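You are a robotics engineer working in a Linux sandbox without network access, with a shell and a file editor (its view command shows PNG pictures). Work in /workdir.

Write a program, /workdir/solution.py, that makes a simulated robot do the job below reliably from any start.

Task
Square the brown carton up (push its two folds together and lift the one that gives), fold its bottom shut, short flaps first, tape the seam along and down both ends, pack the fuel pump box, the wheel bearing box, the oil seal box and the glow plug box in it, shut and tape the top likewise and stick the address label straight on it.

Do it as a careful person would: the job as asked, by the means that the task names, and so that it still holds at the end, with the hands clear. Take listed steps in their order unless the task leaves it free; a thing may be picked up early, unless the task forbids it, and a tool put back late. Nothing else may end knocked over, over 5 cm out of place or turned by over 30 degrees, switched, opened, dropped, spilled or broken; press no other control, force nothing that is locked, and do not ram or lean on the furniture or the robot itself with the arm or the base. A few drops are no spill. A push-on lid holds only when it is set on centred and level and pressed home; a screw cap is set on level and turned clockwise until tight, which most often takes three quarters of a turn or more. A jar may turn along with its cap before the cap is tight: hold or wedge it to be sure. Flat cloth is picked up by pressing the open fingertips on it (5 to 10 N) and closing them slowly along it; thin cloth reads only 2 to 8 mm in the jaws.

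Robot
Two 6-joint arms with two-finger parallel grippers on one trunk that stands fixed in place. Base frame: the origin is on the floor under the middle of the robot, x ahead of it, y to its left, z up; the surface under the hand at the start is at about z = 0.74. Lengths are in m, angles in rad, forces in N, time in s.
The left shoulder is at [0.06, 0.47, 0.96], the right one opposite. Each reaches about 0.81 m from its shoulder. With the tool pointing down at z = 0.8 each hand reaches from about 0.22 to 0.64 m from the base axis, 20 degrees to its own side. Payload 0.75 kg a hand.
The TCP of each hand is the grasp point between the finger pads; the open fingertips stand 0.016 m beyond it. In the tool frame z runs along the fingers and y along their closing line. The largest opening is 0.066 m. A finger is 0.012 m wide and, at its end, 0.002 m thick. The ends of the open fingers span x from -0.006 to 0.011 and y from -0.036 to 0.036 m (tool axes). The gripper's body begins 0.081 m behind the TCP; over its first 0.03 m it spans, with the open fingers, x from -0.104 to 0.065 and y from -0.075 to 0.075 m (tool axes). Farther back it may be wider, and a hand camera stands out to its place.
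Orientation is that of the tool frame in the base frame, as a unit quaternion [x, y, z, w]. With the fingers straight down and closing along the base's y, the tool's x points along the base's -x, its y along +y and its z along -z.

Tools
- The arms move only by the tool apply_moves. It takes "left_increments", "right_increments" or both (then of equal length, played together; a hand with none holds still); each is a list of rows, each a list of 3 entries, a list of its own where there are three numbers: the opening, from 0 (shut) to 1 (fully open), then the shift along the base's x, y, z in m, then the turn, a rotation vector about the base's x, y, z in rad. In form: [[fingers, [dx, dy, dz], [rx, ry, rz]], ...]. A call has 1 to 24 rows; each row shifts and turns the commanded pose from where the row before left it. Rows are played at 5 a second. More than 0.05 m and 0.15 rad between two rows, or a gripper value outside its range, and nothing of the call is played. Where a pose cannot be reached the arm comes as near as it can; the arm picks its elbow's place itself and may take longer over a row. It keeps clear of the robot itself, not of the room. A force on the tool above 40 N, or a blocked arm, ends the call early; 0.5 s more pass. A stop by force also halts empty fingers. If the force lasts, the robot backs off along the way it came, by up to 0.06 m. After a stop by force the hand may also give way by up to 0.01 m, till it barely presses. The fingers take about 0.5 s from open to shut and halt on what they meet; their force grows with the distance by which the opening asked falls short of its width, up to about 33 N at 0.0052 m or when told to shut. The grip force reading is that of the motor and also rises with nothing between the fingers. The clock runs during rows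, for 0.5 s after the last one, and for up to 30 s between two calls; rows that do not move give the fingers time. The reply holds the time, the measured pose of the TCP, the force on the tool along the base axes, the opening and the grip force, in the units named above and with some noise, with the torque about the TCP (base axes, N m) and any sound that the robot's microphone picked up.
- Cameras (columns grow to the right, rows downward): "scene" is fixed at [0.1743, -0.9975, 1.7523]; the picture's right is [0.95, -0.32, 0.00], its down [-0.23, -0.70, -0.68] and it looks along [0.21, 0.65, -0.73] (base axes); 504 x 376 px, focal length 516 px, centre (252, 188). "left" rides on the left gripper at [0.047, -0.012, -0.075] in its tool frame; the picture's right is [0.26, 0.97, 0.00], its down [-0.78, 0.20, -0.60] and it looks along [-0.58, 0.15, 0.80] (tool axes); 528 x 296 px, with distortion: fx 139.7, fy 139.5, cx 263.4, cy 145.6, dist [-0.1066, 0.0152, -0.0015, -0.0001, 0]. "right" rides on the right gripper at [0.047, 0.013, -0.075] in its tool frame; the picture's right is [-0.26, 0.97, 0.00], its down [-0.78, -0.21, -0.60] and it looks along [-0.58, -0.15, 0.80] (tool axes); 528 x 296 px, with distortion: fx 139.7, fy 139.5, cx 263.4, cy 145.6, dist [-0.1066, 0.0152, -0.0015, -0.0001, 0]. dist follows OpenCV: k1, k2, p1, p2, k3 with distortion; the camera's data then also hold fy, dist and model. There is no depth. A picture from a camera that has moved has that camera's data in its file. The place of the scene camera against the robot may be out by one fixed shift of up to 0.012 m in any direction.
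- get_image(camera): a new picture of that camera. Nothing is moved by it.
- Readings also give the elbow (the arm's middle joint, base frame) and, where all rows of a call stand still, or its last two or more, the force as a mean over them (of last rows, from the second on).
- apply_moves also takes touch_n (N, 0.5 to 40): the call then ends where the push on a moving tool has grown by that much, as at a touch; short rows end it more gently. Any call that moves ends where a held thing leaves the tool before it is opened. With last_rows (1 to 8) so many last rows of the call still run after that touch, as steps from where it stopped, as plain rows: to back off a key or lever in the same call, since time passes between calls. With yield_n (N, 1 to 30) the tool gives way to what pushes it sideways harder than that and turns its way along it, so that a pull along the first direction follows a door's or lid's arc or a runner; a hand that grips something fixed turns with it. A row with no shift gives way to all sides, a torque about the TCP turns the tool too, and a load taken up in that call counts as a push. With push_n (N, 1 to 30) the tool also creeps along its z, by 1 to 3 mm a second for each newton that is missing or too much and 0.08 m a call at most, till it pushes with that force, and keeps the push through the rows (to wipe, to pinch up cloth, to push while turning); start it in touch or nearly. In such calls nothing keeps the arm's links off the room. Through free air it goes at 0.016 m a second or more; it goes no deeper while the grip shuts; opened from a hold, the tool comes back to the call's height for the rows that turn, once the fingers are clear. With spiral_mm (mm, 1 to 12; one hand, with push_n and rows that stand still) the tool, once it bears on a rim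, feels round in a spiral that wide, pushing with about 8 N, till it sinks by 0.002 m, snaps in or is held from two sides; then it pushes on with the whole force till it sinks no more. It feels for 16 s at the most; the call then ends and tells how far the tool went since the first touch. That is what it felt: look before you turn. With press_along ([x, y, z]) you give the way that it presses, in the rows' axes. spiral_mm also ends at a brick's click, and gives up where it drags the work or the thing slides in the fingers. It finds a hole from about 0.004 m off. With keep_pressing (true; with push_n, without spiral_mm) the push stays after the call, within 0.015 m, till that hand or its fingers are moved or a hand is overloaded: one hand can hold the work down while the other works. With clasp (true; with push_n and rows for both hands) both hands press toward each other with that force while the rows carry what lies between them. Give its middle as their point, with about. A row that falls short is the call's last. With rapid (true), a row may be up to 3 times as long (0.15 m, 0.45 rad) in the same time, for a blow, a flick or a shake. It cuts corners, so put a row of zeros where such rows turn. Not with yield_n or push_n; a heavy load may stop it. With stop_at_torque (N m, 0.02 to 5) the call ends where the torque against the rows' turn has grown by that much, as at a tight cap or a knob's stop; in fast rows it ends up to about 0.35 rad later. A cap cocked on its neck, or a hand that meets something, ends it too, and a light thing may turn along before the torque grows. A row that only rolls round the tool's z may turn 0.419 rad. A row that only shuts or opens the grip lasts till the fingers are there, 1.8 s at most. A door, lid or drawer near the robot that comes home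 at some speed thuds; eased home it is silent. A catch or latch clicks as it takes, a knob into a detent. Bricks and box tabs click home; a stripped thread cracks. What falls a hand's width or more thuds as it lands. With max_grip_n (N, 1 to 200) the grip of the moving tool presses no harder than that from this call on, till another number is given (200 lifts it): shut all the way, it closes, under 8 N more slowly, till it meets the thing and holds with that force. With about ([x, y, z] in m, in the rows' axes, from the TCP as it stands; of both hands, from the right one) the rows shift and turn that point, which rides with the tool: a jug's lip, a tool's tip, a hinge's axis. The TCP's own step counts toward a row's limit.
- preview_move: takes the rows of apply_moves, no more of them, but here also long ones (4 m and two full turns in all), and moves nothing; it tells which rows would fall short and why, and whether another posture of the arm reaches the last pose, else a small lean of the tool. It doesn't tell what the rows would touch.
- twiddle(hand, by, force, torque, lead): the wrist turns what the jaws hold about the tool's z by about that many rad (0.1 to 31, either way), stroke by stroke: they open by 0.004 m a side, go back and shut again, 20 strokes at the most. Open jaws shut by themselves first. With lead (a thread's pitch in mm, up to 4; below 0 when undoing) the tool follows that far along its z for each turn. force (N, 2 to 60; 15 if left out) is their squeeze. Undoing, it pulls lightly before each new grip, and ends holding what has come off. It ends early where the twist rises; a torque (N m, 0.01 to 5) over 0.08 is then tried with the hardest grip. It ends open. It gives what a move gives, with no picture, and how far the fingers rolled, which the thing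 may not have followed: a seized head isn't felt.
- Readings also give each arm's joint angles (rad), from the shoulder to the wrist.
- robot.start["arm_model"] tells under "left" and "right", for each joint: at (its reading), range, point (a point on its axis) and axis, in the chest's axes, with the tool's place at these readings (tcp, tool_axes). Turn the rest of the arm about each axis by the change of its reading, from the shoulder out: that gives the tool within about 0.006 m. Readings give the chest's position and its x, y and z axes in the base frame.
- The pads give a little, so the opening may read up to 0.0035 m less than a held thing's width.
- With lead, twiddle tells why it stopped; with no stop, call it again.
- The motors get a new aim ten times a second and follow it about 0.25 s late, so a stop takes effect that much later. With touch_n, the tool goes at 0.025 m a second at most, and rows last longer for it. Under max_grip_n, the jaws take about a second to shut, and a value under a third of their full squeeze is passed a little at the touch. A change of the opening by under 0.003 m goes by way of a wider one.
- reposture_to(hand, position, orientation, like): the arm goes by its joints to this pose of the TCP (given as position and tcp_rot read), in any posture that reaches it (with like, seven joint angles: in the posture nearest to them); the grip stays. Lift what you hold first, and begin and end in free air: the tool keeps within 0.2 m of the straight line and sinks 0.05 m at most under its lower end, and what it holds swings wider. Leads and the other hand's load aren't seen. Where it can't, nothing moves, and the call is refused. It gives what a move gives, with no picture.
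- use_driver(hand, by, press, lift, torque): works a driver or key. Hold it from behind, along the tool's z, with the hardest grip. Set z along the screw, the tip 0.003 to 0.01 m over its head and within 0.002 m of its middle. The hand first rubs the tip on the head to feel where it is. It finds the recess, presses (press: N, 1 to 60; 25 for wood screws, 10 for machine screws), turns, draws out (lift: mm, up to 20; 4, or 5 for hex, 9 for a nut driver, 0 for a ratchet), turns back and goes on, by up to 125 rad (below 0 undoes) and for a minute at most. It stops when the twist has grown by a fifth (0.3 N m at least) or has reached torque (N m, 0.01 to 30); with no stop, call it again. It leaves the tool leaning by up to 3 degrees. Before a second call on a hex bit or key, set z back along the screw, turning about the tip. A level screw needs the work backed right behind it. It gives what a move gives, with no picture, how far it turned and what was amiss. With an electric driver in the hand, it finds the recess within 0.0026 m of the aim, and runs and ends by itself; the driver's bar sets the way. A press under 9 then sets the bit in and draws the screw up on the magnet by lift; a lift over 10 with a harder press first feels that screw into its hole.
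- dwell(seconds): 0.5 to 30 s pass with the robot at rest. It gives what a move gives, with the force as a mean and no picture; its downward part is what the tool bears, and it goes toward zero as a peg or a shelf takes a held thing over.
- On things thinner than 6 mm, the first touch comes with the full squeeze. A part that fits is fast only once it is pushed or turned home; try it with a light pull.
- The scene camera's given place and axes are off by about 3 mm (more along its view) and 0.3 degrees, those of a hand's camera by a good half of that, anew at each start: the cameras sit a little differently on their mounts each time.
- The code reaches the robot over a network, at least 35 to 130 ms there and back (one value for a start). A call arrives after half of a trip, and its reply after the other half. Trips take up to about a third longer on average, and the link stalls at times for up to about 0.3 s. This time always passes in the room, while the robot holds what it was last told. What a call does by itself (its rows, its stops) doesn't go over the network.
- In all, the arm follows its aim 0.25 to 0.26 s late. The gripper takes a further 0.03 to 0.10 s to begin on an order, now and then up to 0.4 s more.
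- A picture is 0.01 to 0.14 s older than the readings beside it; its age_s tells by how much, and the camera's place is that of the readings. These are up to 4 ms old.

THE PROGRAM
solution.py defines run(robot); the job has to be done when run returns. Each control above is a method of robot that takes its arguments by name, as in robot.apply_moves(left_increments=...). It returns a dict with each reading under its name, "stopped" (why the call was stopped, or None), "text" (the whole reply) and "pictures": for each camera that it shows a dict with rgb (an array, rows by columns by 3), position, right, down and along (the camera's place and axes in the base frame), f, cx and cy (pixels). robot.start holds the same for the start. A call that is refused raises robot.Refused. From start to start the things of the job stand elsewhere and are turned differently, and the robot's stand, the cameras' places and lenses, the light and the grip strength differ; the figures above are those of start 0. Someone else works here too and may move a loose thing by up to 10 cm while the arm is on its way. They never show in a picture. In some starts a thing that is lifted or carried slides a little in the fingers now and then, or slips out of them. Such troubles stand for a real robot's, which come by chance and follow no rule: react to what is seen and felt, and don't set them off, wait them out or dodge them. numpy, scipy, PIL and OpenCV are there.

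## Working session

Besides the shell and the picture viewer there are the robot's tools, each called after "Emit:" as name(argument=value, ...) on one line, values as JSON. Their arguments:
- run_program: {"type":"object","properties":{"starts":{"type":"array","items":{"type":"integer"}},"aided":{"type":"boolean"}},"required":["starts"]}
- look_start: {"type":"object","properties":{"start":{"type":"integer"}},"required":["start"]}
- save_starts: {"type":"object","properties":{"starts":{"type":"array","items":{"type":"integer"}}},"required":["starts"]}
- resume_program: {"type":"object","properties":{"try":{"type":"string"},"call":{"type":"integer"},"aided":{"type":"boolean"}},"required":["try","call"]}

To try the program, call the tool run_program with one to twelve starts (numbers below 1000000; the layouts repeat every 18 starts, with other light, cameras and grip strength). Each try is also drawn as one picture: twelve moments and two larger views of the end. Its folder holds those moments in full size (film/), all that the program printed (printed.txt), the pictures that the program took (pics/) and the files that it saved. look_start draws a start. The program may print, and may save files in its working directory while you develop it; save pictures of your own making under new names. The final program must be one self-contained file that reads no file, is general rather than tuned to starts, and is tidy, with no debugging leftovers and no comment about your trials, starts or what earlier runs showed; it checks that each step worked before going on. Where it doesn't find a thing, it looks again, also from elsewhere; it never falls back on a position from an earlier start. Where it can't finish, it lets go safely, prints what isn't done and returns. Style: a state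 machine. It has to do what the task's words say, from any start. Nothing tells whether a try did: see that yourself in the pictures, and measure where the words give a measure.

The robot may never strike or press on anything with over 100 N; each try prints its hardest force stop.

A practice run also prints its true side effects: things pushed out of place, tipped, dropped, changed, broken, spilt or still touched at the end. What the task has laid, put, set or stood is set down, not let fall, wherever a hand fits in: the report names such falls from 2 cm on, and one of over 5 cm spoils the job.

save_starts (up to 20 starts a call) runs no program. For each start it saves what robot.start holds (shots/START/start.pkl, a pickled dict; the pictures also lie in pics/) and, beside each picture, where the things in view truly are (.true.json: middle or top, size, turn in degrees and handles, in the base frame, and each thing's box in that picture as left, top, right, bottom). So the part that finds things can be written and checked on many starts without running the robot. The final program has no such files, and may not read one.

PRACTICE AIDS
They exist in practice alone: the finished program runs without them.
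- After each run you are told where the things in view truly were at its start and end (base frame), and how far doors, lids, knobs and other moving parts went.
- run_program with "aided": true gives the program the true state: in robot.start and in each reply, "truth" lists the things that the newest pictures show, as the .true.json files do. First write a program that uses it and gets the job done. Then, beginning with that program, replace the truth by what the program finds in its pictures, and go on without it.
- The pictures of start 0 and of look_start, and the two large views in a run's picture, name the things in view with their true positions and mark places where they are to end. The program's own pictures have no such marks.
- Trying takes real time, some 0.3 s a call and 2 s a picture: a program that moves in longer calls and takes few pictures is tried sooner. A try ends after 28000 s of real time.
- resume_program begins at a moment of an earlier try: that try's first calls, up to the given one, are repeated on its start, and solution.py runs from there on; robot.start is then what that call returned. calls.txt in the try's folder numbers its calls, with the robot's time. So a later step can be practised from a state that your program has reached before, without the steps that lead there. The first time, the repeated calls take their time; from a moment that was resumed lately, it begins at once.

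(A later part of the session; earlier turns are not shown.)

```bash
cd /workdir; cat src/63_tape.py src/67_recover.py
```

```text
    # -------- taping

    def take_gun(self):
        return "tape" if self.lift_gun() else "take_gun"

    def lift_gun(self):
        """Tells whether the gun was still where it had been seen."""
        gun, arm = self.gun, self.right

        def grip(turn, slant):
            return gun.frame() @ pose(HeldGun.GRIP, leaning(turn, slant, 180))

        def ease(how):
            grips = [grip(*how), self.gun_home() @ inv(gun.frame()) @ grip(*how)]
            return min(1.18, *(arm.posture_for([raised(frame, 0.12), frame], 1)[1] for frame in grips))

        how = max(product((0, 5, -5, 10, -10), (42, 36, 30, 24)), key=ease)
        arm.grip = 0.75
        arm.travel(raised(grip(*how), 0.1), grip(*how), wrist=1)
        if not self.still_there(gun, "right", "scene"):
            return False
        arm.move(raised(grip(*how), 0.04))
        arm.settle()
        if not self.still_there(gun, "right", "scene"):
            return False
        self.borrowed = self.gun_home()
        self.gun_place = self.borrowed @ inv(gun.frame()) @ grip(*how)
        arm.move(grip(*how), speed=0.05)
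        arm.settle()
        self.grasp_gun()
        self.held_gun = HeldGun(arm, how[1])
        arm.loads["gun"] = (-Z * 4.1, apply(self.held_gun.hold(), (0.02, 0, 0.029)))
        arm.shift(Z * 0.12, speed=0.06)
        self.follow_gun(vec(0.004, 0.001, 0.004, 3, 12, 3))
        return True

    def grasp_gun(self):
        self.right.fingers(0.0)
        if not 0.017 < self.right.width < 0.035:
            raise Trouble("the right hand missed the tape gun's handle")
        self.in_hand.add(self.gun)

    def gun_home(self):
        """Where the gun is to be put back: where it was taken from, even if it has been dropped since."""
        return self.gun.footing() if self.borrowed is None else self.borrowed

    def follow_gun(self, spread):
        gun, arm = self.held_gun, self.right
        if not 0.017 < arm.width < 0.026:
            raise Trouble("the tape gun has slipped out of the hand")
        gun.believe(spread)
        fit([gun], self.look("right", "left", "scene"), [gun], (16, 8), self.standing())
        spots = [gun.HANDLE - X * 0.04, gun.HANDLE, gun.ROLLER - X * 0.015, *circle(gun.ROLL, 0.028, 5)[:, 0]]
        arm.take(apply(gun.frame(), spots), 0.032)

    def roller_at(self, along, height, lean):
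        """The right hand's frame for the roller's axis over the seam; lean: that of the handle toward NEAR."""
        course, across, _ = axes(self.carton.frame()).T
        nose = -Z * np.cos(rad(lean)) - course * np.sin(rad(lean))
        axis = place(self.carton.frame()) + course * along + Z * (TOP + height)
        gun = pose(axis, np.column_stack([nose, np.cross(across, nose), across])) @ pose(-Gun.ROLLER)
        return gun @ inv(self.held_gun.hold())

    def tape(self):
        """One strip: up the FAR wall, along the seam and down the NEAR wall."""
        carton, left, right, roller = self.carton, self.left, self.right, self.roller_at
        course, across, _ = axes(carton.frame()).T
        wall, down, holding = LENGTH / 2 + CARD + ROLLER, -0.06, "press" in left.loads

        def along():
            return apply(inv(carton.frame()) @ self.held_gun.frame(), Gun.ROLLER)[0]

        def twist():
            return abs(right.torque @ across - free)

        def bear(direction):
            """Leans on a wall till the twist in the wrist shows that the roller presses hard enough."""
            for _ in range(9):
                if twist() > 0.83:
                    return
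                right.shift(direction * 0.004)
            raise Trouble("the roller does not bear on the carton's wall")

        if not holding:
            self.brace(0.062, -0.03)
        right.travel(roller(-wall - 0.04, -0.04, -8), roller(-wall, ROLLER, -8), roller(0, ROLLER, 15),
                     roller(wall, ROLLER, 56), roller(wall, down, 56), roller(wall + 0.02, 0.06, 36))
        self.follow_gun(vec(0.002, 0.001, 0.002, 2, 4, 3))
        right.move(roller(-wall - 0.02, down, -8))
        right.settle()
        free, point = right.torque @ across, apply(self.held_gun.hold(), Gun.ROLLER)
        right.move(roller(-wall, down, -8), speed=0.04)
        right.press(course * 5.5, point)
        bear(course)
        gunlog(self,'on wall') #DEV
        right.shift(Z * (-down - 0.012), speed=0.04)
        over = along() + 2 * ROLLER
        for _ in range(30):
            right.shift(Z * 0.002 if twist() > 0.72 else course * 0.005)
            if along() > over:
                break
        right.press(-Z * 11, aim=roller(along() + 0.005, ROLLER, -8))
        gunlog(self,'on top') #DEV
        right.move(roller(-0.04, ROLLER, 8), roller(0.015, ROLLER, 18), speed=0.05)
        gunlog(self,'half') #DEV
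        if holding:
            self.brace(0.062, -0.03)
        right.move(roller(wall - ROLLER - 0.008, ROLLER, 24), speed=0.05)
        gunlog(self,'end') #DEV
        right.press(-Z * 7)
        right.move(roller(wall, ROLLER, 34), roller(wall + 0.012, 0.004, 56), speed=0.06)
        gunlog(self,'past') #DEV
        right.press(-course * 5.5, aim=roller(wall, -0.01, 56))
        bear(-course)
        gunlog(self,'near wall') #DEV
        right.shift(Z * (down + 0.01), speed=0.04)
        gunlog(self,'down') #DEV
        right.move(shifted(turned(right.aim, spin(across * rad(-22)), apply(right.aim, point)), course * -0.006))
        gunlog(self,'cut') #DEV
        right.let_up(course * 0.03)
        right.move(roller(wall + 0.02, 0.06, 36), speed=0.06)
        left.let_up(Z * 0.03 - across * 0.03)
        self.seams = 1 + self.upright
        self.park(left)
        return "put_gun_back"

    def put_gun_back(self):
        arm, grip = self.right, self.gun_place
        arm.travel(raised(grip, 0.1), grip)
        arm.move(raised(grip, 0.03))
        arm.settle()
        arm.move(raised(grip, 0.008), speed=0.05)
        arm.loads.clear()
        arm.move(grip, speed=0.03)
        arm.release(0.75)
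        arm.shift(Z * 0.1)
        self.in_hand.remove(self.gun)
        self.gun.put(self.borrowed)
        self.gun.floor = BENCH
        self.find_again(self.gun, "right", "scene")
        return "check_tape" if self.seams > self.upright else "recover"

    def check_tape(self):
        """Looks at both ends and the seam: tape is more colourful than the card beside it."""
        carton, arm, shots = self.carton, self.right, []
        arm.grip = 1.0
        for wall, inward, toward in ((FAR, -0.075, 180), (NEAR, -0.045, 180)):
            toward += azimuth(carton.walls()[2][wall])
            arm.travel(*arm.choose([[pose(carton.near(wall, inward + back, 0.05), leaning(toward, tilt))]
                                    for back, tilt in product((0, 0.015), (0, -10))]))
            shots += self.look("right")
        carton.flaps[UPPER] = 90
        self.follow(shots + self.look("scene"), shift=0.01, turn=3, corner=1.5)
        end, frame = LENGTH / 2 + CARD, carton.frame()
        run = np.arange(-end - 0.048, end + 0.048, 0.005)
        below = np.maximum(np.abs(run) - end, 0)
        outward = np.where(below[:, None] > 0, np.outer(np.sign(run), frame[:3, 0]), Z)
        taped = np.zeros(len(run), bool)
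        for shot in shots:
            lines = apply(frame, [np.column_stack([run.clip(-end, end), run * 0 + y, TOP - below])
                                  for y in (-0.012, 0.012, -0.04, 0.04)])
            colour, seen = shot.look_at(shot.hsv[..., 1].copy(), lines)
            seen &= ((place(shot.frame()) - lines) * outward).sum(2) > 0.02
            card = np.where(seen[2:], colour[2:], 1).min(0)
            taped |= (seen[:2] & (colour[:2] > card + 0.12)).any(0)
        log('   tape', ''.join('#' if t else '.' for t in taped)) #DEV
        parts = [taped[run < -end], taped[below == 0], taped[run > end]]
        if min(part.mean() for part in parts) < 0.8:
            self.seams = int(self.upright)
            return "take_gun" if parts[1].mean() > 0.3 else "fold_long"
        self.borrowed = None
        return "take_label" if self.upright else "turn_over"

    # -------- when a step fails

    def recover(self):
        """Frees the hands, finds out where things are now and names the step to go on with."""
        right = self.right
        if self.failed == "lift" and right.width > 0.0006:
            self.lower(right)
        for arm in self.rig.arms:
            arm.back_off()
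        if len(right.cargo) and self.gun in self.in_hand and not self.gun.side:
            self.park(self.left)
            return "put_gun_back"
        if len(right.cargo) and self.carton and self.carton.hanging:
            if self.failed == "square_up":
                right.travel(SHOWN)
            return self.failed
        if len(self.left.cargo) and self.failed == "lay_label" and self.visits["lay_label"] % 2:
            return "lay_label"
        for arm in self.rig.arms:
            if len(arm.cargo):
                self.lower(arm)
            self.park(arm)
        if self.failed == "survey":
            return "survey"
        if not self.carton or self.carton.hanging and self.failed != "stand_up":
            self.carton = None
            self.search(self.flat)
            return "lay_out"
        shots = list(self.roam())
        self.find_carton(shots)
        for box in self.boxes:
            if box in self.in_hand:
                self.find_fallen(box, shots)
            elif box not in self.packed:
                locate(box, shots, self.standing(box))
        return self.find_gun(shots) if self.failed in SEALING else RESUME.get(self.failed, self.failed)

    def find_gun(self, shots):
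        """Names the step that brings the gun nearer to its place, or else the one with which the sealing goes on."""
        gun, home = self.gun, self.gun_home()
        self.in_hand.discard(gun)
        gun.found = locate_fallen(gun, shots, self.standing(gun), (BENCH, place(self.carton.frame())[2] + TOP))
        shift, swing = difference(home, gun.frame())
        if not gun.found or norm(shift) > 0.025 or norm(swing) > rad(15):
            step = {0: "fetch_gun", 180: "turn_gun"}.get(gun.side, "tip_gun")
            if gun.found and self.visits[step] < 4:
                self.borrowed = home
                return step
            if self.seams < 2 and (gun.side or not gun.found):
                raise Trouble("the tape gun does not lie ready")
            print("Not done: put the tape gun back")
        return "check_tape" if self.seams > self.upright else "fold_long"

    def fetch_gun(self):
        return "put_gun_back" if self.lift_gun() else "fetch_gun"

    def find_carton(self, shots):
        carton = self.carton
        if carton.hanging:
            frame, carton.hanging = carton.frame(), False
            carton.put(pose(place(frame) * FLAT + Z * (BENCH + HINGES[LEFT] + FLAP), yawed(azimuth(frame[:3, 0]))))
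        base, before, trials = carton.base, carton.x.copy(), []
        guesses = [carton.flaps[UPPER].copy()]
        if self.failed in SEALING and self.seams <= self.upright:
            guesses += [np.minimum(guesses[0], SPRUNG), SPRUNG]
        for guess in guesses:
            carton.base, carton.x = base, before.copy()
            carton.flaps[UPPER] = guess
            self.follow(shots, shift=0.025, turn=10, corner=2, flaps=15)
            self.follow(shots, corner=1.5, flaps=6)
            log('   carton',guess,'%.2f'%carton.quality,cstr(carton)) #DEV
            trials.append((carton.quality, carton.base, carton.x.copy()))
        _, carton.base, carton.x = max(trials, key=first)

    def tip_gun(self):
        """Rolls a gun that has landed on its edge over to a side where there is room, to its proper one if it can."""
        gun, arm = self.gun, self.right

        def rolling(sense, tilt, roll):
            start = pose(apply(gun.frame(), Gun.HANDLE) + Z * 0.005, leaning(gun.x[2], tilt, roll))
            end = raised(turned(start, spin(heading(gun.x[2]) * rad(-55 * sense)), place(start)), 0.021)
            return [raised(start, 0.12), start, raised(start, 0.015), end, end @ pose(Z * -0.06)]

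        proper, room = np.sign(gun.side), self.room(gun)
        for sense in (proper, -proper):
            bed = apply(gun.footing(), level(patch(0.34, 0.12, (0, 0.08 * sense), 8), 0.03))
            how = max(product([sense], (10, 30), (0, 180)), key=lambda how: arm.posture_for(rolling(*how), 1)[1])
            if room(bed).min() > 0.01 and bed[:, 0].min() > self.edge and arm.posture_for(rolling(*how), 1)[1] > 1:
                break
        else:
            raise Trouble("no room to lay the tape gun on its side")
        arm.grip = 0.85
        arm.travel(*rolling(*how), wrist=1)
        if not self.still_there(gun, "right", "scene"):
            return "tip_gun"
        arm.straddle(rolling(*how)[1], 0.04, "the tape gun's handle")
        self.grasp_gun()
        arm.move(*rolling(*how)[2:4], speed=0.05)
        gunpose('rolled') #DEV
        arm.release(1.0)
        arm.move(rolling(*how)[4], speed=0.04)
        gunpose('free') #DEV
        return "recover"

    def turn_gun(self):
        """Lifts an upturned gun by its tail, loosely so that it swivels, and lays it down the other way round."""
        gun, arm, tail, length = self.gun, self.right, Gun.HANDLE - X * 0.04, 0.28

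        def arc(frame, roll, *leans):
            """The hand's frames while the gun rests on its nose: for each, the gun's and the hand's tilt."""
            course = unit(frame[:3, 0] * FLAT)
            return [pose(apply(frame, tail) + (course * (1 - np.sin(rad(lean))) + Z * np.cos(rad(lean))) * length,
                         leaning(azimuth(course), tilt, roll)) for lean, tilt in leans]

        def lifting(roll):
            way = arc(gun.frame(), roll, (90, 15), (70, 15), (50, 15), (35, 15))
            return [raised(way[0], 0.1), *way, raised(way[-1], 0.1)]

        def laying(roll):
            way = arc(self.gun_home(), roll, (35, 15), (15, 50), (30, 50), (45, 45), (60, 40), (75, 35), (89, 30))
            return [raised(way[0], 0.1), raised(way[1], 0.03), *way[1:]]

        def ease(roll):
            return min(arm.posture_for(way, 1)[1] for way in (lifting(roll), laying(180 - roll)))

        roll, arm.grip = max((0, 180), key=ease), 0.75
        arm.travel(*lifting(roll), wrist=1)
        if not self.still_there(gun, "right", "scene"):
            return "turn_gun"
        arm.straddle(lifting(roll)[1], 0.04, "the tape gun's handle")
        self.grasp_gun()
        try:
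            arm.squeeze(8)
            arm.loads["gun"] = (-Z * 2.5, np.zeros(3))
            arm.move(*lifting(roll)[2:], speed=0.06)
            arm.take([place(arm.frame) - Z * 0.12, place(arm.frame) - Z * 0.22], 0.07)
            gunpose('hung') #DEV
            arm.travel(*laying(180 - roll))
            gunpose('there') #DEV
            arm.move(*laying(180 - roll)[1:3], speed=0.05)
            gunpose('nose') #DEV
            arm.move(*laying(180 - roll)[3:], speed=0.05)
            gunpose('laid') #DEV
        finally:
            arm.squeeze(200)
        arm.release(0.75)
        return "recover"

    def lower(self, arm):
        """Sets down what a hand holds on whatever is under it, and lets go."""
        with suppress(Trouble):
            arm.feel(-Z, 0.35, force=4, step=0.005)
        arm.release(min(arm.width / OPENING + 0.3, 1.0))
        arm.back_off()

    def give_up(self):
        for arm in self.rig.arms:
            with suppress(Trouble):
                arm.back_off()
                if len(arm.cargo):
                    self.lower(arm)
                self.park(arm)
        steps = {"square the carton up": self.carton and not self.carton.hanging,
                 "fold and tape its bottom": self.seams > 0,
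                 **{f"pack the {box.name}": box in self.packed for box in self.boxes},
                 "fold and tape its top": self.seams > 1, "stick the label straight on it": False}
        print("Not done:", ", ".join(step for step, done in steps.items() if not done))
        return "done"

    def advance(self, state):
        """Runs one state and names the next."""
        self.visits[state] += 1
        if self.visits[state] > VISITS.get(state, 6):
            return "give_up"
        try:
            return getattr(self, state)()
        except Trouble as trouble:
            print(f"{state}: {trouble}")
            log('TROUBLE',state,trouble); show('',*self.rig.arms); truth('trouble','scene','left','right') #DEV
            self.failed = self.failed if state in ("recover", "fetch_gun", "tip_gun", "turn_gun") else state
            return "recover"


def run(robot):
    job, state = Job(robot), "survey"
    while state != "done":
        state = job.advance(state)
```

```bash
cd /workdir; cat src/66_label.py; ls dev; cat dev/mk2.sh dev/final.sh dev/x3.py dev/x6.py; cat dev/harness.py; ls -la runs/103_start54 runs/102_start23 | head -40
```

```text
    # -------- labelling

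    def take_label(self):
        """Pinches the label's free edge and peels it off the feeder."""
        feeder, arm, depth = self.feeder, self.left, HeldLabel.PINCH

        def pinch(inward, height=0.0):
            edge = apply(feeder.frame(), (0, inward - feeder.LABEL[1] / 2, feeder.HEIGHT + height))
            return tip_at(edge, leaning(feeder.x[2] + 90, 60, 90))

        self.park(self.right)
        arm.grip = 0.45
        arm.travel(pinch(-0.03, 0.05), pinch(-0.02), pinch(depth), pinch(depth, 0.1))
        if not self.still_there(feeder, "left", "scene"):
            return "take_label"
        arm.move(pinch(-0.02))
        arm.settle()
        arm.move(pinch(depth), speed=0.04)
        arm.settle()
        arm.fingers(0.0)
        arm.move(pinch(depth, 0.03), pinch(depth - 0.01, 0.11), speed=0.04)
        arm.take(apply(HeldLabel(arm).frame(), level(patch(0.06, 0.11, count=3), 0)), 0.025)
        labellog(self,'peeled') #DEV
        return "lay_label"

    def on_label(self, along, height):
        """A point given from where the label's middle is to lie."""
        return apply(self.carton.frame(), self.address + vec(along, 0, TOP + height))

    def over_label(self, along, height):
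        return tip_at(self.on_label(along, height), leaning(azimuth(self.carton.frame()[:3, 0]), 20, 180))

    def lay_label(self):
        """Lets the label's free end down on the carton first and lays it from there."""
        carton, left, right, label = self.carton, self.left, self.right, HeldLabel(self.left)

        def laying():
            tool, end = leaning(azimuth(-carton.frame()[:3, 0]), 62, 90), Feeder.LABEL[1] / 2 - label.PINCH
            way = (-0.022, 0.095), (-0.022, 0.078), (-0.016, 0.055), (-0.008, 0.04), (-0.003, 0.025), (0, 0.008)
            return [tip_at(self.on_label(end + along, height), tool) @ inv(label.slip()) for along, height in way]

        for along in np.arange(0, 0.04, 0.005):
            self.address = vec(along, -0.026, 0)
            if left.posture_for(laying())[1] > 1.14:
                break
        left.travel(*laying())
        right.grip = 0.75
        right.travel(self.over_label(-0.09, 0.11), self.over_label(-0.05, 0))
        shots = self.look("right", "scene")
        self.follow(shots, shift=0.005, turn=2, corner=0.5)
        label.believe(vec(0.004, 0.004, 5, 3))
        label.quality = fit([label], shots, [label], (20, 8), [carton]).quality()
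        log('   held label',label.x,label.quality,label.likeness(shots,[])); [sketch(x,[label],f'label{i}.png') for i,x in enumerate(shots)] #DEV
        if label.quality < 0.33 or label.likeness(shots, []) < 0.4:
            raise Trouble("the label is not in the left hand")
        left.move(laying()[1], speed=0.04)
        left.settle()
        left.move(*laying()[2:], speed=0.04)
        labellog(self,'laid') #DEV
        return "press_label"

    def press_label(self):
        """The right hand pats the label down toward the left one, pins it while that lets go, and pats the rest."""
        left, right, course = self.left, self.right, self.carton.frame()[:3, 0]

        def pat(spots):
            right.move(*[self.over_label(along, height) for along in spots
                         for height in (0.009, -0.011, -0.011, 0.009, 0.009)], speed=0.07)

        right.move(self.over_label(-0.05, 0.015))
        right.settle()
        pat(np.arange(-0.05, 0.005, 0.0125))
        right.press(-Z * 12, aim=self.over_label(0, 0))
        left.grip, left.cargo = 0.25, left.cargo[:0]
        left.shift(Z * 0.005)
        left.fingers(0.25)
        left.move(shifted(left.aim, course * 0.03), shifted(left.aim, course * 0.06 + Z * 0.03), speed=0.04)
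        labellog(self,'free') #DEV
        self.park(left)
        right.let_up(Z * 0.012)
        pat(np.arange(0.0125, 0.055, 0.0125))
        right.grip = 0.2
        pat(np.arange(0.05, -0.055, -0.0125))
        right.grip = 1.0
        right.shift(Z * 0.1)
        labellog(self,'done') #DEV
        return "check_label"

    def check_label(self):
        carton, label, shots = self.carton, Label("address label"), self.look("right", "scene")
        self.follow(shots, corner=0.5)
        label.floor = place(carton.frame())[2] + TOP
        found = locate(label, shots, [], place(carton.frame()), 0.12)
        log('   label',label.quality,terr(label),mm(apply(inv(carton.frame()),place(label.frame()))),wrap(label.x[2] - azimuth(carton.frame()[:3, 0]), 90)) #DEV
        if not found or abs(wrap(label.x[2] - azimuth(carton.frame()[:3, 0]), 90)) > 6:
            raise Trouble("the label does not lie straight on the carton")
        self.park(self.right)
        return "done"

a1.py
ana.py
brief.py
cam.py
dry.py
dry2.py
dry3.py
dryall.sh
drypatch.py
e1.py
e2.py
e3.py
e4.py
e5.py
e6.py
e7.py
e8.py
f1.py
f2.py
f3.py
final.sh
g1.py
g2.py
g3.py
g4.py
g5.py
g6.py
g7.py
harness.py
kin.py
last.sh
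layouts.py
lib0.py
lib1.py
mk.sh
mk2.sh
moved.py
off.py
offl.py
pnp.py
resume.txt
s1.py
s2.py
s3.py
show.sh
shown.sh
sub.py
t1.py
tile.py
track.py
unwrap.py
vbox.py
vis0.py
world.pkl
x1.py
x2.py
x3.py
x4.py
x5.py
x6.py
#!/bin/bash
# mk2.sh exp.py [try call]
cd /workdir; cat src/[0-9]*.py dev/harness.py dev/$1 > solution.py; python3 -m py_compile solution.py
if [ -n "$2" ]; then echo "$2 $3" > dev/resume.txt; else rm -f dev/resume.txt; fi
#!/bin/bash
# builds the self-contained program
cd /workdir; cat src/[0-9]*.py | grep -v '#DEV$' > solution.py; python3 -m py_compile solution.py; rm -f dev/resume.txt
grep -nE '\b(log|show|truth|gunlog|labellog|terr|mm|sketch|SPY)\(' solution.py; wc -l solution.py; awk 'length>120{print FILENAME": "FNR": "length}' solution.py
def run(robot): steps(robot)
def run(robot): steps(robot,stop=('turn_over',),verbose=('turn_gun','tip_gun'),limit=12)
# ======== DEV HARNESS ========
import pickle, os, builtins, time, traceback, json, sys
_LOG=open('log.txt','w')
def log(*a): builtins.print(*a,file=_LOG,flush=True)
def fm(v,d=0): return '('+','.join(f'{x:.{d}f}' for x in v)+')'
def mm(v): return fm(np.asarray(v)*1000)
class Spy:
    def __init__(s,robot,n=0):
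        s.r=robot; s.n=n; s.start=robot.start; s.Refused=robot.Refused; s.last=robot.start; s.truth={}; s.rig=None; s.calls=[]; s.verbose=False; s.deep=0; s.tc=None; s.seen={}
        s.note(robot.start)
    def note(s,r):
        s.fresh={t['name']:t for t in r.get('truth',[]) or []}; s.truth.update(s.fresh)
    def __getattr__(s,name):
        if name not in('apply_moves','get_image','reposture_to','dwell','preview_move'): raise AttributeError(name)
        f=getattr(s.r,name)
        def call(**k):
            try: r=f(**k)
            except s.Refused as e: log('   REFUSED',name,str(e)[:200]); raise
            s.n+=1
            if name=='get_image':
                s.note(r); c=k['camera']
                pickle.dump((c,r['pictures'][c],r.get('truth'),{a:v for a,v in s.last.items() if a not in('pictures','truth')}),open(f'p{s.n:04d}.pkl','wb'))
            else:
                s.last=r
                for l in r['text'].split('\n'):
                    if not re.match(r"(time_s|left_|right_|chest |(left|right) joints allow|heard: (rip, )*rip$)",l): log(f'      NOTE #{s.n}',l[:220])
                if s.rig:
                    for a in s.rig.arms:
                        if name=='reposture_to' and k['hand']==a.side or a.side+'_increments' in k:
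                            s.calls.append((s.n,name,a.side,a.command,a.trend.copy(),a.trim.copy(),a.aim_q-a.offsets.x,dict(a.loads),np.delete(r[a.side+'_joint angles'],2),r[a.side+'_contact_force'],r[a.side+'_torque'],r['time_s']))
            return r
        return call
def show(tag,*arms):
    for a in arms:
        sh,sw=difference(a.aim,a.frame); log(f'{tag} #{SPY.n} {a.side[0]} {mm(place(a.frame))} e{mm(sh)} r{fm(deg(sw))} F{fm(a.force)} w{a.width*1000:.1f} lee{leeway(a.q):.2f}')
class _P(pickle.Pickler):
    def persistent_id(s,o):
        if isinstance(o,Spy): return 'SPY'
        if isinstance(o,type) and globals().get(o.__name__) is o: return o.__name__
class _U(pickle.Unpickler):
    def persistent_load(s,n): return globals()[n]
WALLS=('front','right','back','left')
def terr(t):
    n={'tape gun':'red tape gun'}.get(t.name,t.name); d=SPY.truth.get(n)
    if isinstance(t,FlatCarton):
        if 'brown carton back wall' not in SPY.truth or 'brown carton left wall' not in SPY.truth: return '?'
        a,b=[np.array(SPY.truth[f'brown carton {n} wall']['centre']) for n in('left','back')]; u=unit((b-a)*FLAT); x=vec(*(a+u*0.11)[:2],azimuth(u))
    elif d is None: return '?'
    else: x=vec(*d['centre'][:2],d['yaw'])
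    return '(%.0f,%.0f,%.0f)'%(*(t.x-x)[:2]*1000,wrap((t.x-x)[2],t.symmetry))
def true_carton(things,guess=None):
    """true carton in its own numbering: UPPER = bottom flaps"""
    from scipy.optimize import least_squares
    c=Carton(np.eye(4),SPY.__dict__.get('th',2.0)); c.hanging=False; c.x[7:]=SPY.__dict__.get('fl',0); parts=[]
    for n,t in things.items():
        w=n.split()
        if n=='brown carton' and 'centre' in t: parts.append((0,None,t))
        elif n.startswith('brown carton') and 'now' in t:
            k=WALLS.index(w[2])
            if w[3]=='wall': parts.append((k,None,t)); c.x[6]=180-t['now'] if k==2 else t['now']
            else: e=int(w[3]=='top'); parts.append((k,e,t)); c.flaps[e,k]=t['now']
    SPY.th,SPY.fl=c.x[6],c.x[7:].copy()
    if len(parts)<3: return None
    def res(x):
        c.put(pose(x[:3],spin(x[3:]))); m=c.walls()[0]
        return np.concatenate([(m[k] if e is None else c.flap_point(k,FLAP/2,end=e))-t['centre'] for k,e,t in parts])
    best=min((least_squares(res,np.r_[parts[0][2]['centre'],r]) for r in (vec(1.2,-1.2,-1.2),vec(0,0,2.5),vec(1.5,2.6,0))),key=lambda r:r.cost); res(best.x); c.n=len(parts)
    return c
def cstr(c):
    f=c.frame(); return f"o{mm(place(f))} az{azimuth(f[:3,0]):.0f} w{fm(f[:3,2],2)} th{c.x[6]:.0f} U{fm(c.flaps[0])} L{fm(c.flaps[1])}"
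def truth(tag='',*cams):
    d={}
    for c in cams or ('scene',): SPY.get_image(camera=c); d.update(SPY.fresh)
    c=true_carton(d); log(f'   TRUTH {tag} #{SPY.n}',c and cstr(c)); return c
def mark(job,state):
    with open(f'job_{SPY.n}.pkl','wb') as f: _P(f).dump((job,state,SPY.truth))
    log(f"=== {state} at call {SPY.n} t={SPY.last['time_s']:.0f} cpu={time.process_time()-T0:.0f}")
    pickle.dump(SPY.calls,open('calls.pkl','wb'))
def begin(robot):
    global SPY,T0
    T0=time.process_time(); SPY=Spy(robot)
    if os.path.exists('/workdir/dev/resume.txt'):
        t,n=open('/workdir/dev/resume.txt').read().split(); SPY.n=int(n)
        job,state,SPY.truth=_U(open(f'/workdir/runs/{t}/job_{n}.pkl','rb')).load()
    else:
        pickle.dump(robot.start,open('start.pkl','wb')); job,state=Job(SPY),'survey'
    SPY.rig=job.rig; job.rig.read(robot.start)
    for k,v in Job(SPY).__dict__.items(): job.__dict__.setdefault(k,v)
    'rest' in job.gun.__dict__ or job.gun.lay(0); 'held_gun' not in job.__dict__ or 'rest' in job.held_gun.__dict__ or job.held_gun.lay(0)
    job.__dict__.setdefault('left_end',0.2); [a.__dict__.setdefault('short',False) for a in job.rig.arms]; job.rig.__dict__.setdefault('gains',{c:np.ones(3) for c in job.rig.mounts})
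    return job,state
def report(job):
    log('  ',' '.join(f"{t.name[:4]} {getattr(t,'quality',0):.2f}{terr(t)}" for t in job.things)); log('  ',*[fm(deg(a.offsets.x),1) for a in job.rig.arms])

def cerr(job):
    """tracker against truth"""
    c=job.carton; t=true_carton(SPY.seen)
    if t is None: return 'no truth'
    if getattr(job,'upright',False):
        t.put(t.frame()@pose(axes=spin(X*np.pi))); t.x[6]=180-t.x[6]; t.x[7:]=t.flaps[::-1][:,[2,1,0,3]].ravel().copy()
    if t.frame()[:3,0]@c.frame()[:3,0]<0: t.put(t.frame()@pose(axes=spin(Z*np.pi))); t.x[7:]=t.flaps[:,[2,3,0,1]].ravel().copy()
    sh,sw=difference(t.frame(),c.frame()); SPY.tc=t
    return f"{cstr(t)} | q{getattr(c,'quality',0):.2f} e{mm(sh)} r{fm(deg(sw))} th{c.x[6]-t.x[6]:+.0f} U{fm(c.flaps[0]-t.flaps[0])}"
def instrument():
    look,follow,again=Job.look,Job.follow,Job.find_again
    def look2(s,*cams):
        out=[]
        for c in cams: out+=look(s,c); SPY.seen.update(SPY.fresh)
        SPY.shots=out; return out
    def follow2(s,*a,**k):
        c=s.carton; prior=(c.frame(),c.x[6:].copy()); r=follow(s,*a,**k); log(f'  follow #{SPY.n}',cerr(s))
        t=getattr(SPY,'tc',None); SPY.seen={}
        with open(f'f{SPY.n:04d}.pkl','wb') as f: _P(f).dump((prior,a,k,t and (t.frame(),t.x[6:].copy()),[(x.rgb,) for x in []],[(a.offsets.x,) for a in s.rig.arms],{n:m.x for n,m in s.rig.mounts.items()}))
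        return r
    def again2(s,t,*a,**k):
        d=again(s,t,*a,**k); SPY.seen={}; log(f'  again #{SPY.n} {t.name} moved {d*1000:.0f} q{t.quality:.2f} at{mm(t.x[:2])}{t.x[2]:.0f} err{terr(t)}'); return d
    Job.look,Job.follow,Job.find_again=look2,follow2,again2
    def wrapm(name):
        f=getattr(Arm,name)
        def g(s,*a,**k):
            top=not getattr(SPY,'deep',0); SPY.deep=getattr(SPY,'deep',0)+1
            try: r=f(s,*a,**k)
            finally: SPY.deep-=1
            if top and SPY.verbose: show(f'    {name}:{sys._getframe(1).f_lineno-Job.__init__.__code__.co_firstlineno}',s)
            return r
        setattr(Arm,name,g)
    for n in ('move','shift','fingers','settle','feel','touch','press','travel','let_up','release'): wrapm(n)
def steps(robot,stop=(),verbose=(),skip=None,go_on=True,limit=200,setup={}):
    job,state=begin(robot); job.__dict__.update(setup); instrument(); state=skip or state
    try:
        n=0
        while state!='done' and state not in stop and (n:=n+1)<limit:
            SPY.verbose=state in verbose; nx=job.advance(state)
            if nx=='recover' and not go_on: mark(job,nx); break
            if state=='survey': SPY.seen={}; report(job); log('   edge',job.edge)
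            state=nx; mark(job,state)
    except Trouble as e:
        log('TROUBLE',state,e); show('',*job.rig.arms); truth('trouble','scene','left','right')
    if job.rig.sounds: log('sounds',set(job.rig.sounds))
    return job

def gunerr(job):
    t=SPY.seen.get('red tape gun'); g=job.held_gun; f=g.frame()
    if not t: return 'gun not seen'
    c=np.array(t['centre']); h=np.array(t['handles'][0]); ec=c-apply(f,(0,0,0.029)); eh=h-apply(f,Gun.HANDLE-X*0.007)
    r=apply(f,Gun.ROLLER)+ec+(ec-eh)*1.5; tc=true_carton(SPY.seen) if len(SPY.seen)>3 else None
    cf=(tc or job.carton).frame() if not getattr(job,'upright',False) else job.carton.frame(); l=apply(inv(cf),r)-Z*0.0523
    return f"x{mm(g.x[:3])}{fm(g.x[3:])} truth-est centre{mm(axes(job.carton.frame()).T@ec)} handle{mm(axes(job.carton.frame()).T@eh)} tilt{t.get('tilt')} roller in carton{mm(l)} "+(f'o{mm(place(tc.frame()))}' if tc else '')
def gunlog(job,tag):
    job.look('left','scene'); log('   GUN',tag,f'#{SPY.n}',gunerr(job).split('roller in')[-1],'T%.2f'%(job.right.torque@job.carton.frame()[:3,1]),'w%.1f'%(job.right.width*1000),job.rig.sounds.count('rip'),set(job.rig.sounds)); SPY.seen={}
_fg=Job.follow_gun
def _fg2(s,*a,**k):
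    r=_fg(s,*a,**k); log(f'  follow_gun #{SPY.n}',gunerr(s)); SPY.seen={}
    for i,x in enumerate(SPY.shots): sketch(x,[s.held_gun],f'gun{SPY.n}_{i}.png',s.standing())
    return r
Job.follow_gun=_fg2
def sketch(shot,things,name,others=(),sc=2):
    ev=Evidence(things,[shot],[],5,others); im=cv2.resize(shot.rgb[...,::-1],None,fx=sc,fy=sc,interpolation=cv2.INTER_CUBIC)
    for u,s in zip(ev.pixels,ev.support() if len(ev.edge) else []): cv2.circle(im,tuple(np.round((u+0.5)*sc-0.5).astype(int)),1,(0,255,0) if s>0.5 else (255,0,255),-1)
    cv2.imwrite(name,im)
def labellog(job,tag):
    SPY.seen={}; job.look('right','scene'); t=SPY.seen.get('address label'); a=job.left
    log('   LABEL',tag,f'#{SPY.n}',t and f"in tool{mm(apply(inv(a.frame),t['centre']))} in carton{mm(apply(inv(job.carton.frame()),t['centre']))} yaw{t['yaw']} tilt{t.get('tilt')} size{mm(t['size'])}",'w%.1f'%(a.width*1000),'F'+fm(a.force)); SPY.seen={}
def inject(plan):
    """plan: list of (state, side, rows): opens that hand after so many rows with cargo in free air in that state"""
    plan=list(plan); adv=Job.advance; call=Rig.call; st={'state':None,'rows':0}
    def advance(s,state):
        st['state'],st['rows'],st['job']=state,0,s; return adv(s,state)
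    def call2(s,arms,control,**k):
        if plan and plan[0][0]==st['state']:
            _,side,n=plan[0]; a=getattr(s,side); key=side+'_increments'
            if key in k and len(a.cargo) and 'press' not in a.loads:
                if st['rows']+len(k[key])>=n:
                    m=max(n-st['rows'],1); plan.pop(0)
                    k={x:v[:m]+[[0.8 if x==key else v[0][0],[0,0,0],[0,0,0]]]*4+[[v[0][0],[0,0,0],[0,0,0]]]*4 for x,v in k.items()}
                    r=control(**k); s.read(r)
                    for b in arms: b.rest()
                    log('   INJECTED',st['state'],n,mm(place(a.frame)),fm(a.frame[:3,2],2)); d={}
                    for c in ('scene','left','right'): SPY.get_image(camera=c); d.update(SPY.fresh)
                    for t in d.values():
                        if 'gun' in t['name'] or 'label' in t['name'] or t['name'].endswith(' box'): log('      ',t['name'],t['centre'],t['yaw'],'tilt',t.get('tilt'))
                    raise Trouble('injected slip')
                st['rows']+=len(k[key])
        return call(s,arms,control,**k)
    Job.advance,Rig.call=advance,call2
def gunpose(tag):
    d={}
    for c in ('scene','right'): SPY.get_image(camera=c); d.update(SPY.fresh)
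    t=d.get('red tape gun'); show('   GUN '+tag,SPY.rig.right)
    if t: v=np.array(t['centre'])-t['handles'][0]; log('      ',t['centre'],t['yaw'],'tilt',t.get('tilt'),'handle',t['handles'][0],'lean %.0f'%deg(np.arccos(-unit(v)[2])))
def light():
    global gunlog,labellog,truth
    full=truth; gunlog=labellog=lambda *a:None
    truth=lambda tag='',*c: full(tag,*c) if tag=='trouble' else None
def chaos(robot,boxes=2,guns=1,rates=(110,160)):
    """drops what is carried at random rows"""
    rng=np.random.default_rng(int(abs(robot.start['left_position'][0])*1e6+np.asarray(robot.start['pictures']['scene']['rgb']).sum()))
    left={'box':[rng.integers(5,rates[0]*2) for _ in range(boxes)],'gun':[rng.integers(5,rates[1]*2) for _ in range(guns)]}
    adv=Job.advance; call=Rig.call; st={'state':None}
    def advance(s,state):
        st['state']=state; return adv(s,state)
    def call2(s,arms,control,**k):
        kind={'pack':'box','take_gun':'gun','tape':'gun','put_gun_back':'gun'}.get(st['state'])
        for a in arms:
            key=a.side+'_increments'
            if kind and left[kind] and key in k and len(a.cargo) and 'press' not in a.loads:
                if len(k[key])<left[kind][0]: left[kind][0]-=len(k[key]); continue
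                m=max(left[kind].pop(0),1)
                k={x:v[:m]+[[0.95 if x==key else v[0][0],[0,0,0],[0,0,0]]]*4+[[v[0][0],[0,0,0],[0,0,0]]]*4 for x,v in k.items()}
                for i in range(0,len(k[key]),24): s.read(control(**{x:v[i:i+24] for x,v in k.items()}))
                for b in arms: b.rest()
                log('   INJECTED',st['state'],mm(place(a.frame)),fm(a.frame[:3,2],2))
                raise Trouble('injected slip')
        return call(s,arms,control,**k)
    Job.advance,Rig.call=advance,call2
_lf=locate_fallen
def locate_fallen(t,*a,**k):
    r=_lf(t,*a,**k); d=SPY.truth.get({'tape gun':'red tape gun'}.get(t.name,t.name)) or {}
    log('   FALLEN',t.name,r,'%.2f'%t.quality,getattr(t,'side',None) if isinstance(t,Gun) else mm(t.size),mm([*t.x[:2],t.floor]),'%.0f'%t.x[2],'TRUE',d.get('centre'),d.get('yaw'),'tilt',d.get('tilt')); return r
runs/102_start23:
total 8
drwxr-xr-x   2 agent agent 4096 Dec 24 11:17 .
drwxr-xr-x 171 agent agent 4096 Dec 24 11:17 ..

runs/103_start54:
total 16
drwxr-xr-x   2 agent agent 12288 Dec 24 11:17 .
drwxr-xr-x 171 agent agent  4096 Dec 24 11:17 ..
```

```bash
cd /workdir; tail -3 solution.py; ls -la solution.py dev/x*.py dev/harness.py src/; for d in runs/09[4-9]* runs/10*; do echo "$d $(ls $d | wc -l)"; done | tr '\n' ';'; cat dev/resume.txt; df -h /workdir | tail -1; nproc; cat dev/brief.py dev/sub.py dev/ana.py dev/dryall.sh
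```

```text
    r=_lf(t,*a,**k); d=SPY.truth.get({'tape gun':'red tape gun'}.get(t.name,t.name)) or {}
    log('   FALLEN',t.name,r,'%.2f'%t.quality,getattr(t,'side',None) if isinstance(t,Gun) else mm(t.size),mm([*t.x[:2],t.floor]),'%.0f'%t.x[2],'TRUE',d.get('centre'),d.get('yaw'),'tilt',d.get('tilt')); return r
def run(robot): light(); chaos(robot); steps(robot)
-rw-r--r-- 1 agent agent  13840 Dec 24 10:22 dev/harness.py
-rw-r--r-- 1 agent agent   1212 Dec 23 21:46 dev/x1.py
-rw-r--r-- 1 agent agent    451 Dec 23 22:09 dev/x2.py
-rw-r--r-- 1 agent agent     29 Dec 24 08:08 dev/x3.py
-rw-r--r-- 1 agent agent    794 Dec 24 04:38 dev/x4.py
-rw-r--r-- 1 agent agent     44 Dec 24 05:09 dev/x5.py
-rw-r--r-- 1 agent agent     89 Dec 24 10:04 dev/x6.py
-rw-r--r-- 1 agent agent 133285 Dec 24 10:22 solution.py

src/:
total 152
drwxr-xr-x  2 agent agent  4096 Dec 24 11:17 .
drwxr-xr-x 11 agent agent  4096 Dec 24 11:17 ..
-rw-r--r--  1 agent agent  3275 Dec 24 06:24 10_geometry.py
-rw-r--r--  1 agent agent  3816 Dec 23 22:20 20_kinematics.py
-rw-r--r--  1 agent agent 13221 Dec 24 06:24 30_vision.py
-rw-r--r--  1 agent agent 21198 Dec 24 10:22 40_things.py
-rw-r--r--  1 agent agent 18099 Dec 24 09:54 50_motion.py
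-rw-r--r--  1 agent agent  9694 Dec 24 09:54 60_job.py
-rw-r--r--  1 agent agent  8135 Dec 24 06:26 61_square.py
-rw-r--r--  1 agent agent  5249 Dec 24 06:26 62_fold.py
-rw-r--r--  1 agent agent  8100 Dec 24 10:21 63_tape.py
-rw-r--r--  1 agent agent  5638 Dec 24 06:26 64_turn.py
-rw-r--r--  1 agent agent  9574 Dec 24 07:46 65_pack.py
-rw-r--r--  1 agent agent  4709 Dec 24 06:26 66_label.py
-rw-r--r--  1 agent agent  8685 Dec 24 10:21 67_recover.py
runs/094_start19 4;runs/094_start21 4;runs/094_start22 4;runs/094_start23 4;runs/094_start24 4;runs/094_start25 4;runs/094_start27 4;runs/094_start28 4;runs/094_start29 4;runs/094_start30 4;runs/094_start31 4;runs/094_start34 4;runs/095_start23 251;runs/095_start27 402;runs/096_start23 4;runs/097_start23 264;runs/098_start15 258;runs/098_start16 468;runs/098_start2 263;runs/098_start21 269;runs/098_start27 264;runs/098_start36 245;runs/098_start38 254;runs/098_start44 261;runs/098_start50 258;runs/098_start51 254;runs/098_start53 263;runs/098_start6 293;runs/099_start16 35;runs/100_start16 0;runs/101_start16 0;runs/102_start23 0;runs/103_start54 0;runs/103_start55 0;runs/103_start57 0;runs/103_start58 0;runs/103_start59 0;runs/103_start61 0;runs/103_start62 0;runs/103_start63 0;runs/103_start64 0;runs/103_start65 0;runs/103_start66 0;runs/103_start67 0;098_start16 920
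/dev/vda        252G   11G   71G  13% /
2
"""one line a start, with troubles"""
import glob,os,re,sys
n=sys.argv[1] if len(sys.argv)>1 else sorted(os.listdir('/workdir/runs'))[-1][:3]
for d in sorted(glob.glob(f'/workdir/runs/{n}_*'),key=lambda d:int(d.split('start')[-1])):
    L=open(d+'/log.txt').read().split('\n'); st=[l.split() for l in L if l.startswith('===')]; k=int(d.split('start')[-1])
    g=lambda p:[m.group(1) for l in L if (m:=re.search(p,l))]
    print(os.path.basename(d),f'L{k%18}',st and ' '.join(st[-1][1:]),'| hops',len(g('( hop )')),'drag',len(g('( drag )')),'wide',len(g('( wide )')),'| tape',[t.count('.') for t in g(r'^   tape (\S+)')],'| label',g(r'^   label .*\) (\S{1,5})'),'| down',[max([int(x) for x in g(r'down\? \w+ '+w+r'.*,(-?\d+)\)')],default=None) for w in('a short','the first','the second','the seam')])
    last=''
    for l in L:
        if l.startswith('==='): last=l.split()[4]
        if l.startswith('TROUBLE'): print('     @'+last,l[8:150])
    p=open(d+'/printed.txt').read()
    if 'Traceback' in p or 'Not done' in p: print('    ',p.strip().split('\n')[-1][:200])
def sub(f,a,b,n=1):
    f='/workdir/src/'+[x for x in __import__('os').listdir('/workdir/src') if x.startswith(f)][0] if not f.startswith('/') else f
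    s=open(f).read(); assert a in s,(f,a); open(f,'w').write(s.replace(a,b) if n==0 else s.replace(a,b,n))
def cut(f,a,b,new):
    f='/workdir/src/'+[x for x in __import__('os').listdir('/workdir/src') if x.startswith(f)][0] if not f.startswith('/') else f
    s=open(f).read(); i=s.index(a); j=s.index(b,i+1) if b else len(s); open(f,'w').write(s[:i]+new+s[j:])
import sys
import glob,pickle,os
src=''.join(open(f).read() for f in sorted(glob.glob('/workdir/src/[0-9]*.py')))
h=open('/workdir/dev/harness.py').read().replace("_LOG=open('log.txt','w')","_LOG=sys.stdout")
exec(src+h)
class U(_U):
    def persistent_load(s,n): return None if n=='SPY' else globals()[n]
def loadjob(run,n):
    j=U(open(f'/workdir/runs/{run}/job_{n}.pkl','rb')).load()[0]; 'rest' in j.gun.__dict__ or j.gun.lay(0); j.rig.__dict__.setdefault('gains',{c:np.ones(3) for c in j.rig.mounts}); return j
def lastjob(run,n): return loadjob(run,max(k for k in (int(os.path.basename(f)[4:-4]) for f in glob.glob(f'/workdir/runs/{run}/job_*.pkl')) if k<=n))
def shot_of(job,run,n):
    c,pic,tr,rd=pickle.load(open(f'/workdir/runs/{run}/p{n:04d}.pkl','rb')); rd=dict(rd); rd['text']=''; job.rig.read(rd); return job.rig.shot(c,pic)
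def draw(shot,things,name,sc=2,others=()):
    ev=Evidence(things,[shot],[],5,others); im=cv2.resize(shot.rgb[...,::-1],None,fx=sc,fy=sc,interpolation=cv2.INTER_CUBIC)
    for u,s in zip(ev.pixels,ev.support() if len(ev.edge) else []): cv2.circle(im,tuple(np.round((u+0.5)*sc-0.5).astype(int)),1,(0,255,0) if s>0.5 else (255,0,255),-1)
    cv2.imwrite(name,im)
def truecarton(run,n):
    f=pickle.load(open(f'/workdir/runs/{run}/f{n:04d}.pkl','rb'))
    t=Carton(np.eye(4),0); t.x[6:]=f[3][1]; t.hanging=False; t.put(f[3][0]); return t
#!/bin/bash
cd /workdir; python3 dev/dry2.py $V 0 1 2 3 4 5 6 7 8 > /tmp/d1.txt 2>&1 & python3 dev/dry2.py $V 9 10 11 12 13 14 15 16 17 > /tmp/d2.txt 2>&1; wait; cat /tmp/d1.txt /tmp/d2.txt > /tmp/d.txt
python3 - "$1" <<'PY'
import re,sys
out=''
for l in open('/tmp/d.txt'):
    if ' edge ' in l: out+='\n'+l.split()[0]+':'
    elif re.search(sys.argv[1]+'|!!|Error',l): out+=' '+re.sub(r' rows \d+.*| at \(.*','',l.strip())+' |'
print(out)
PY
```

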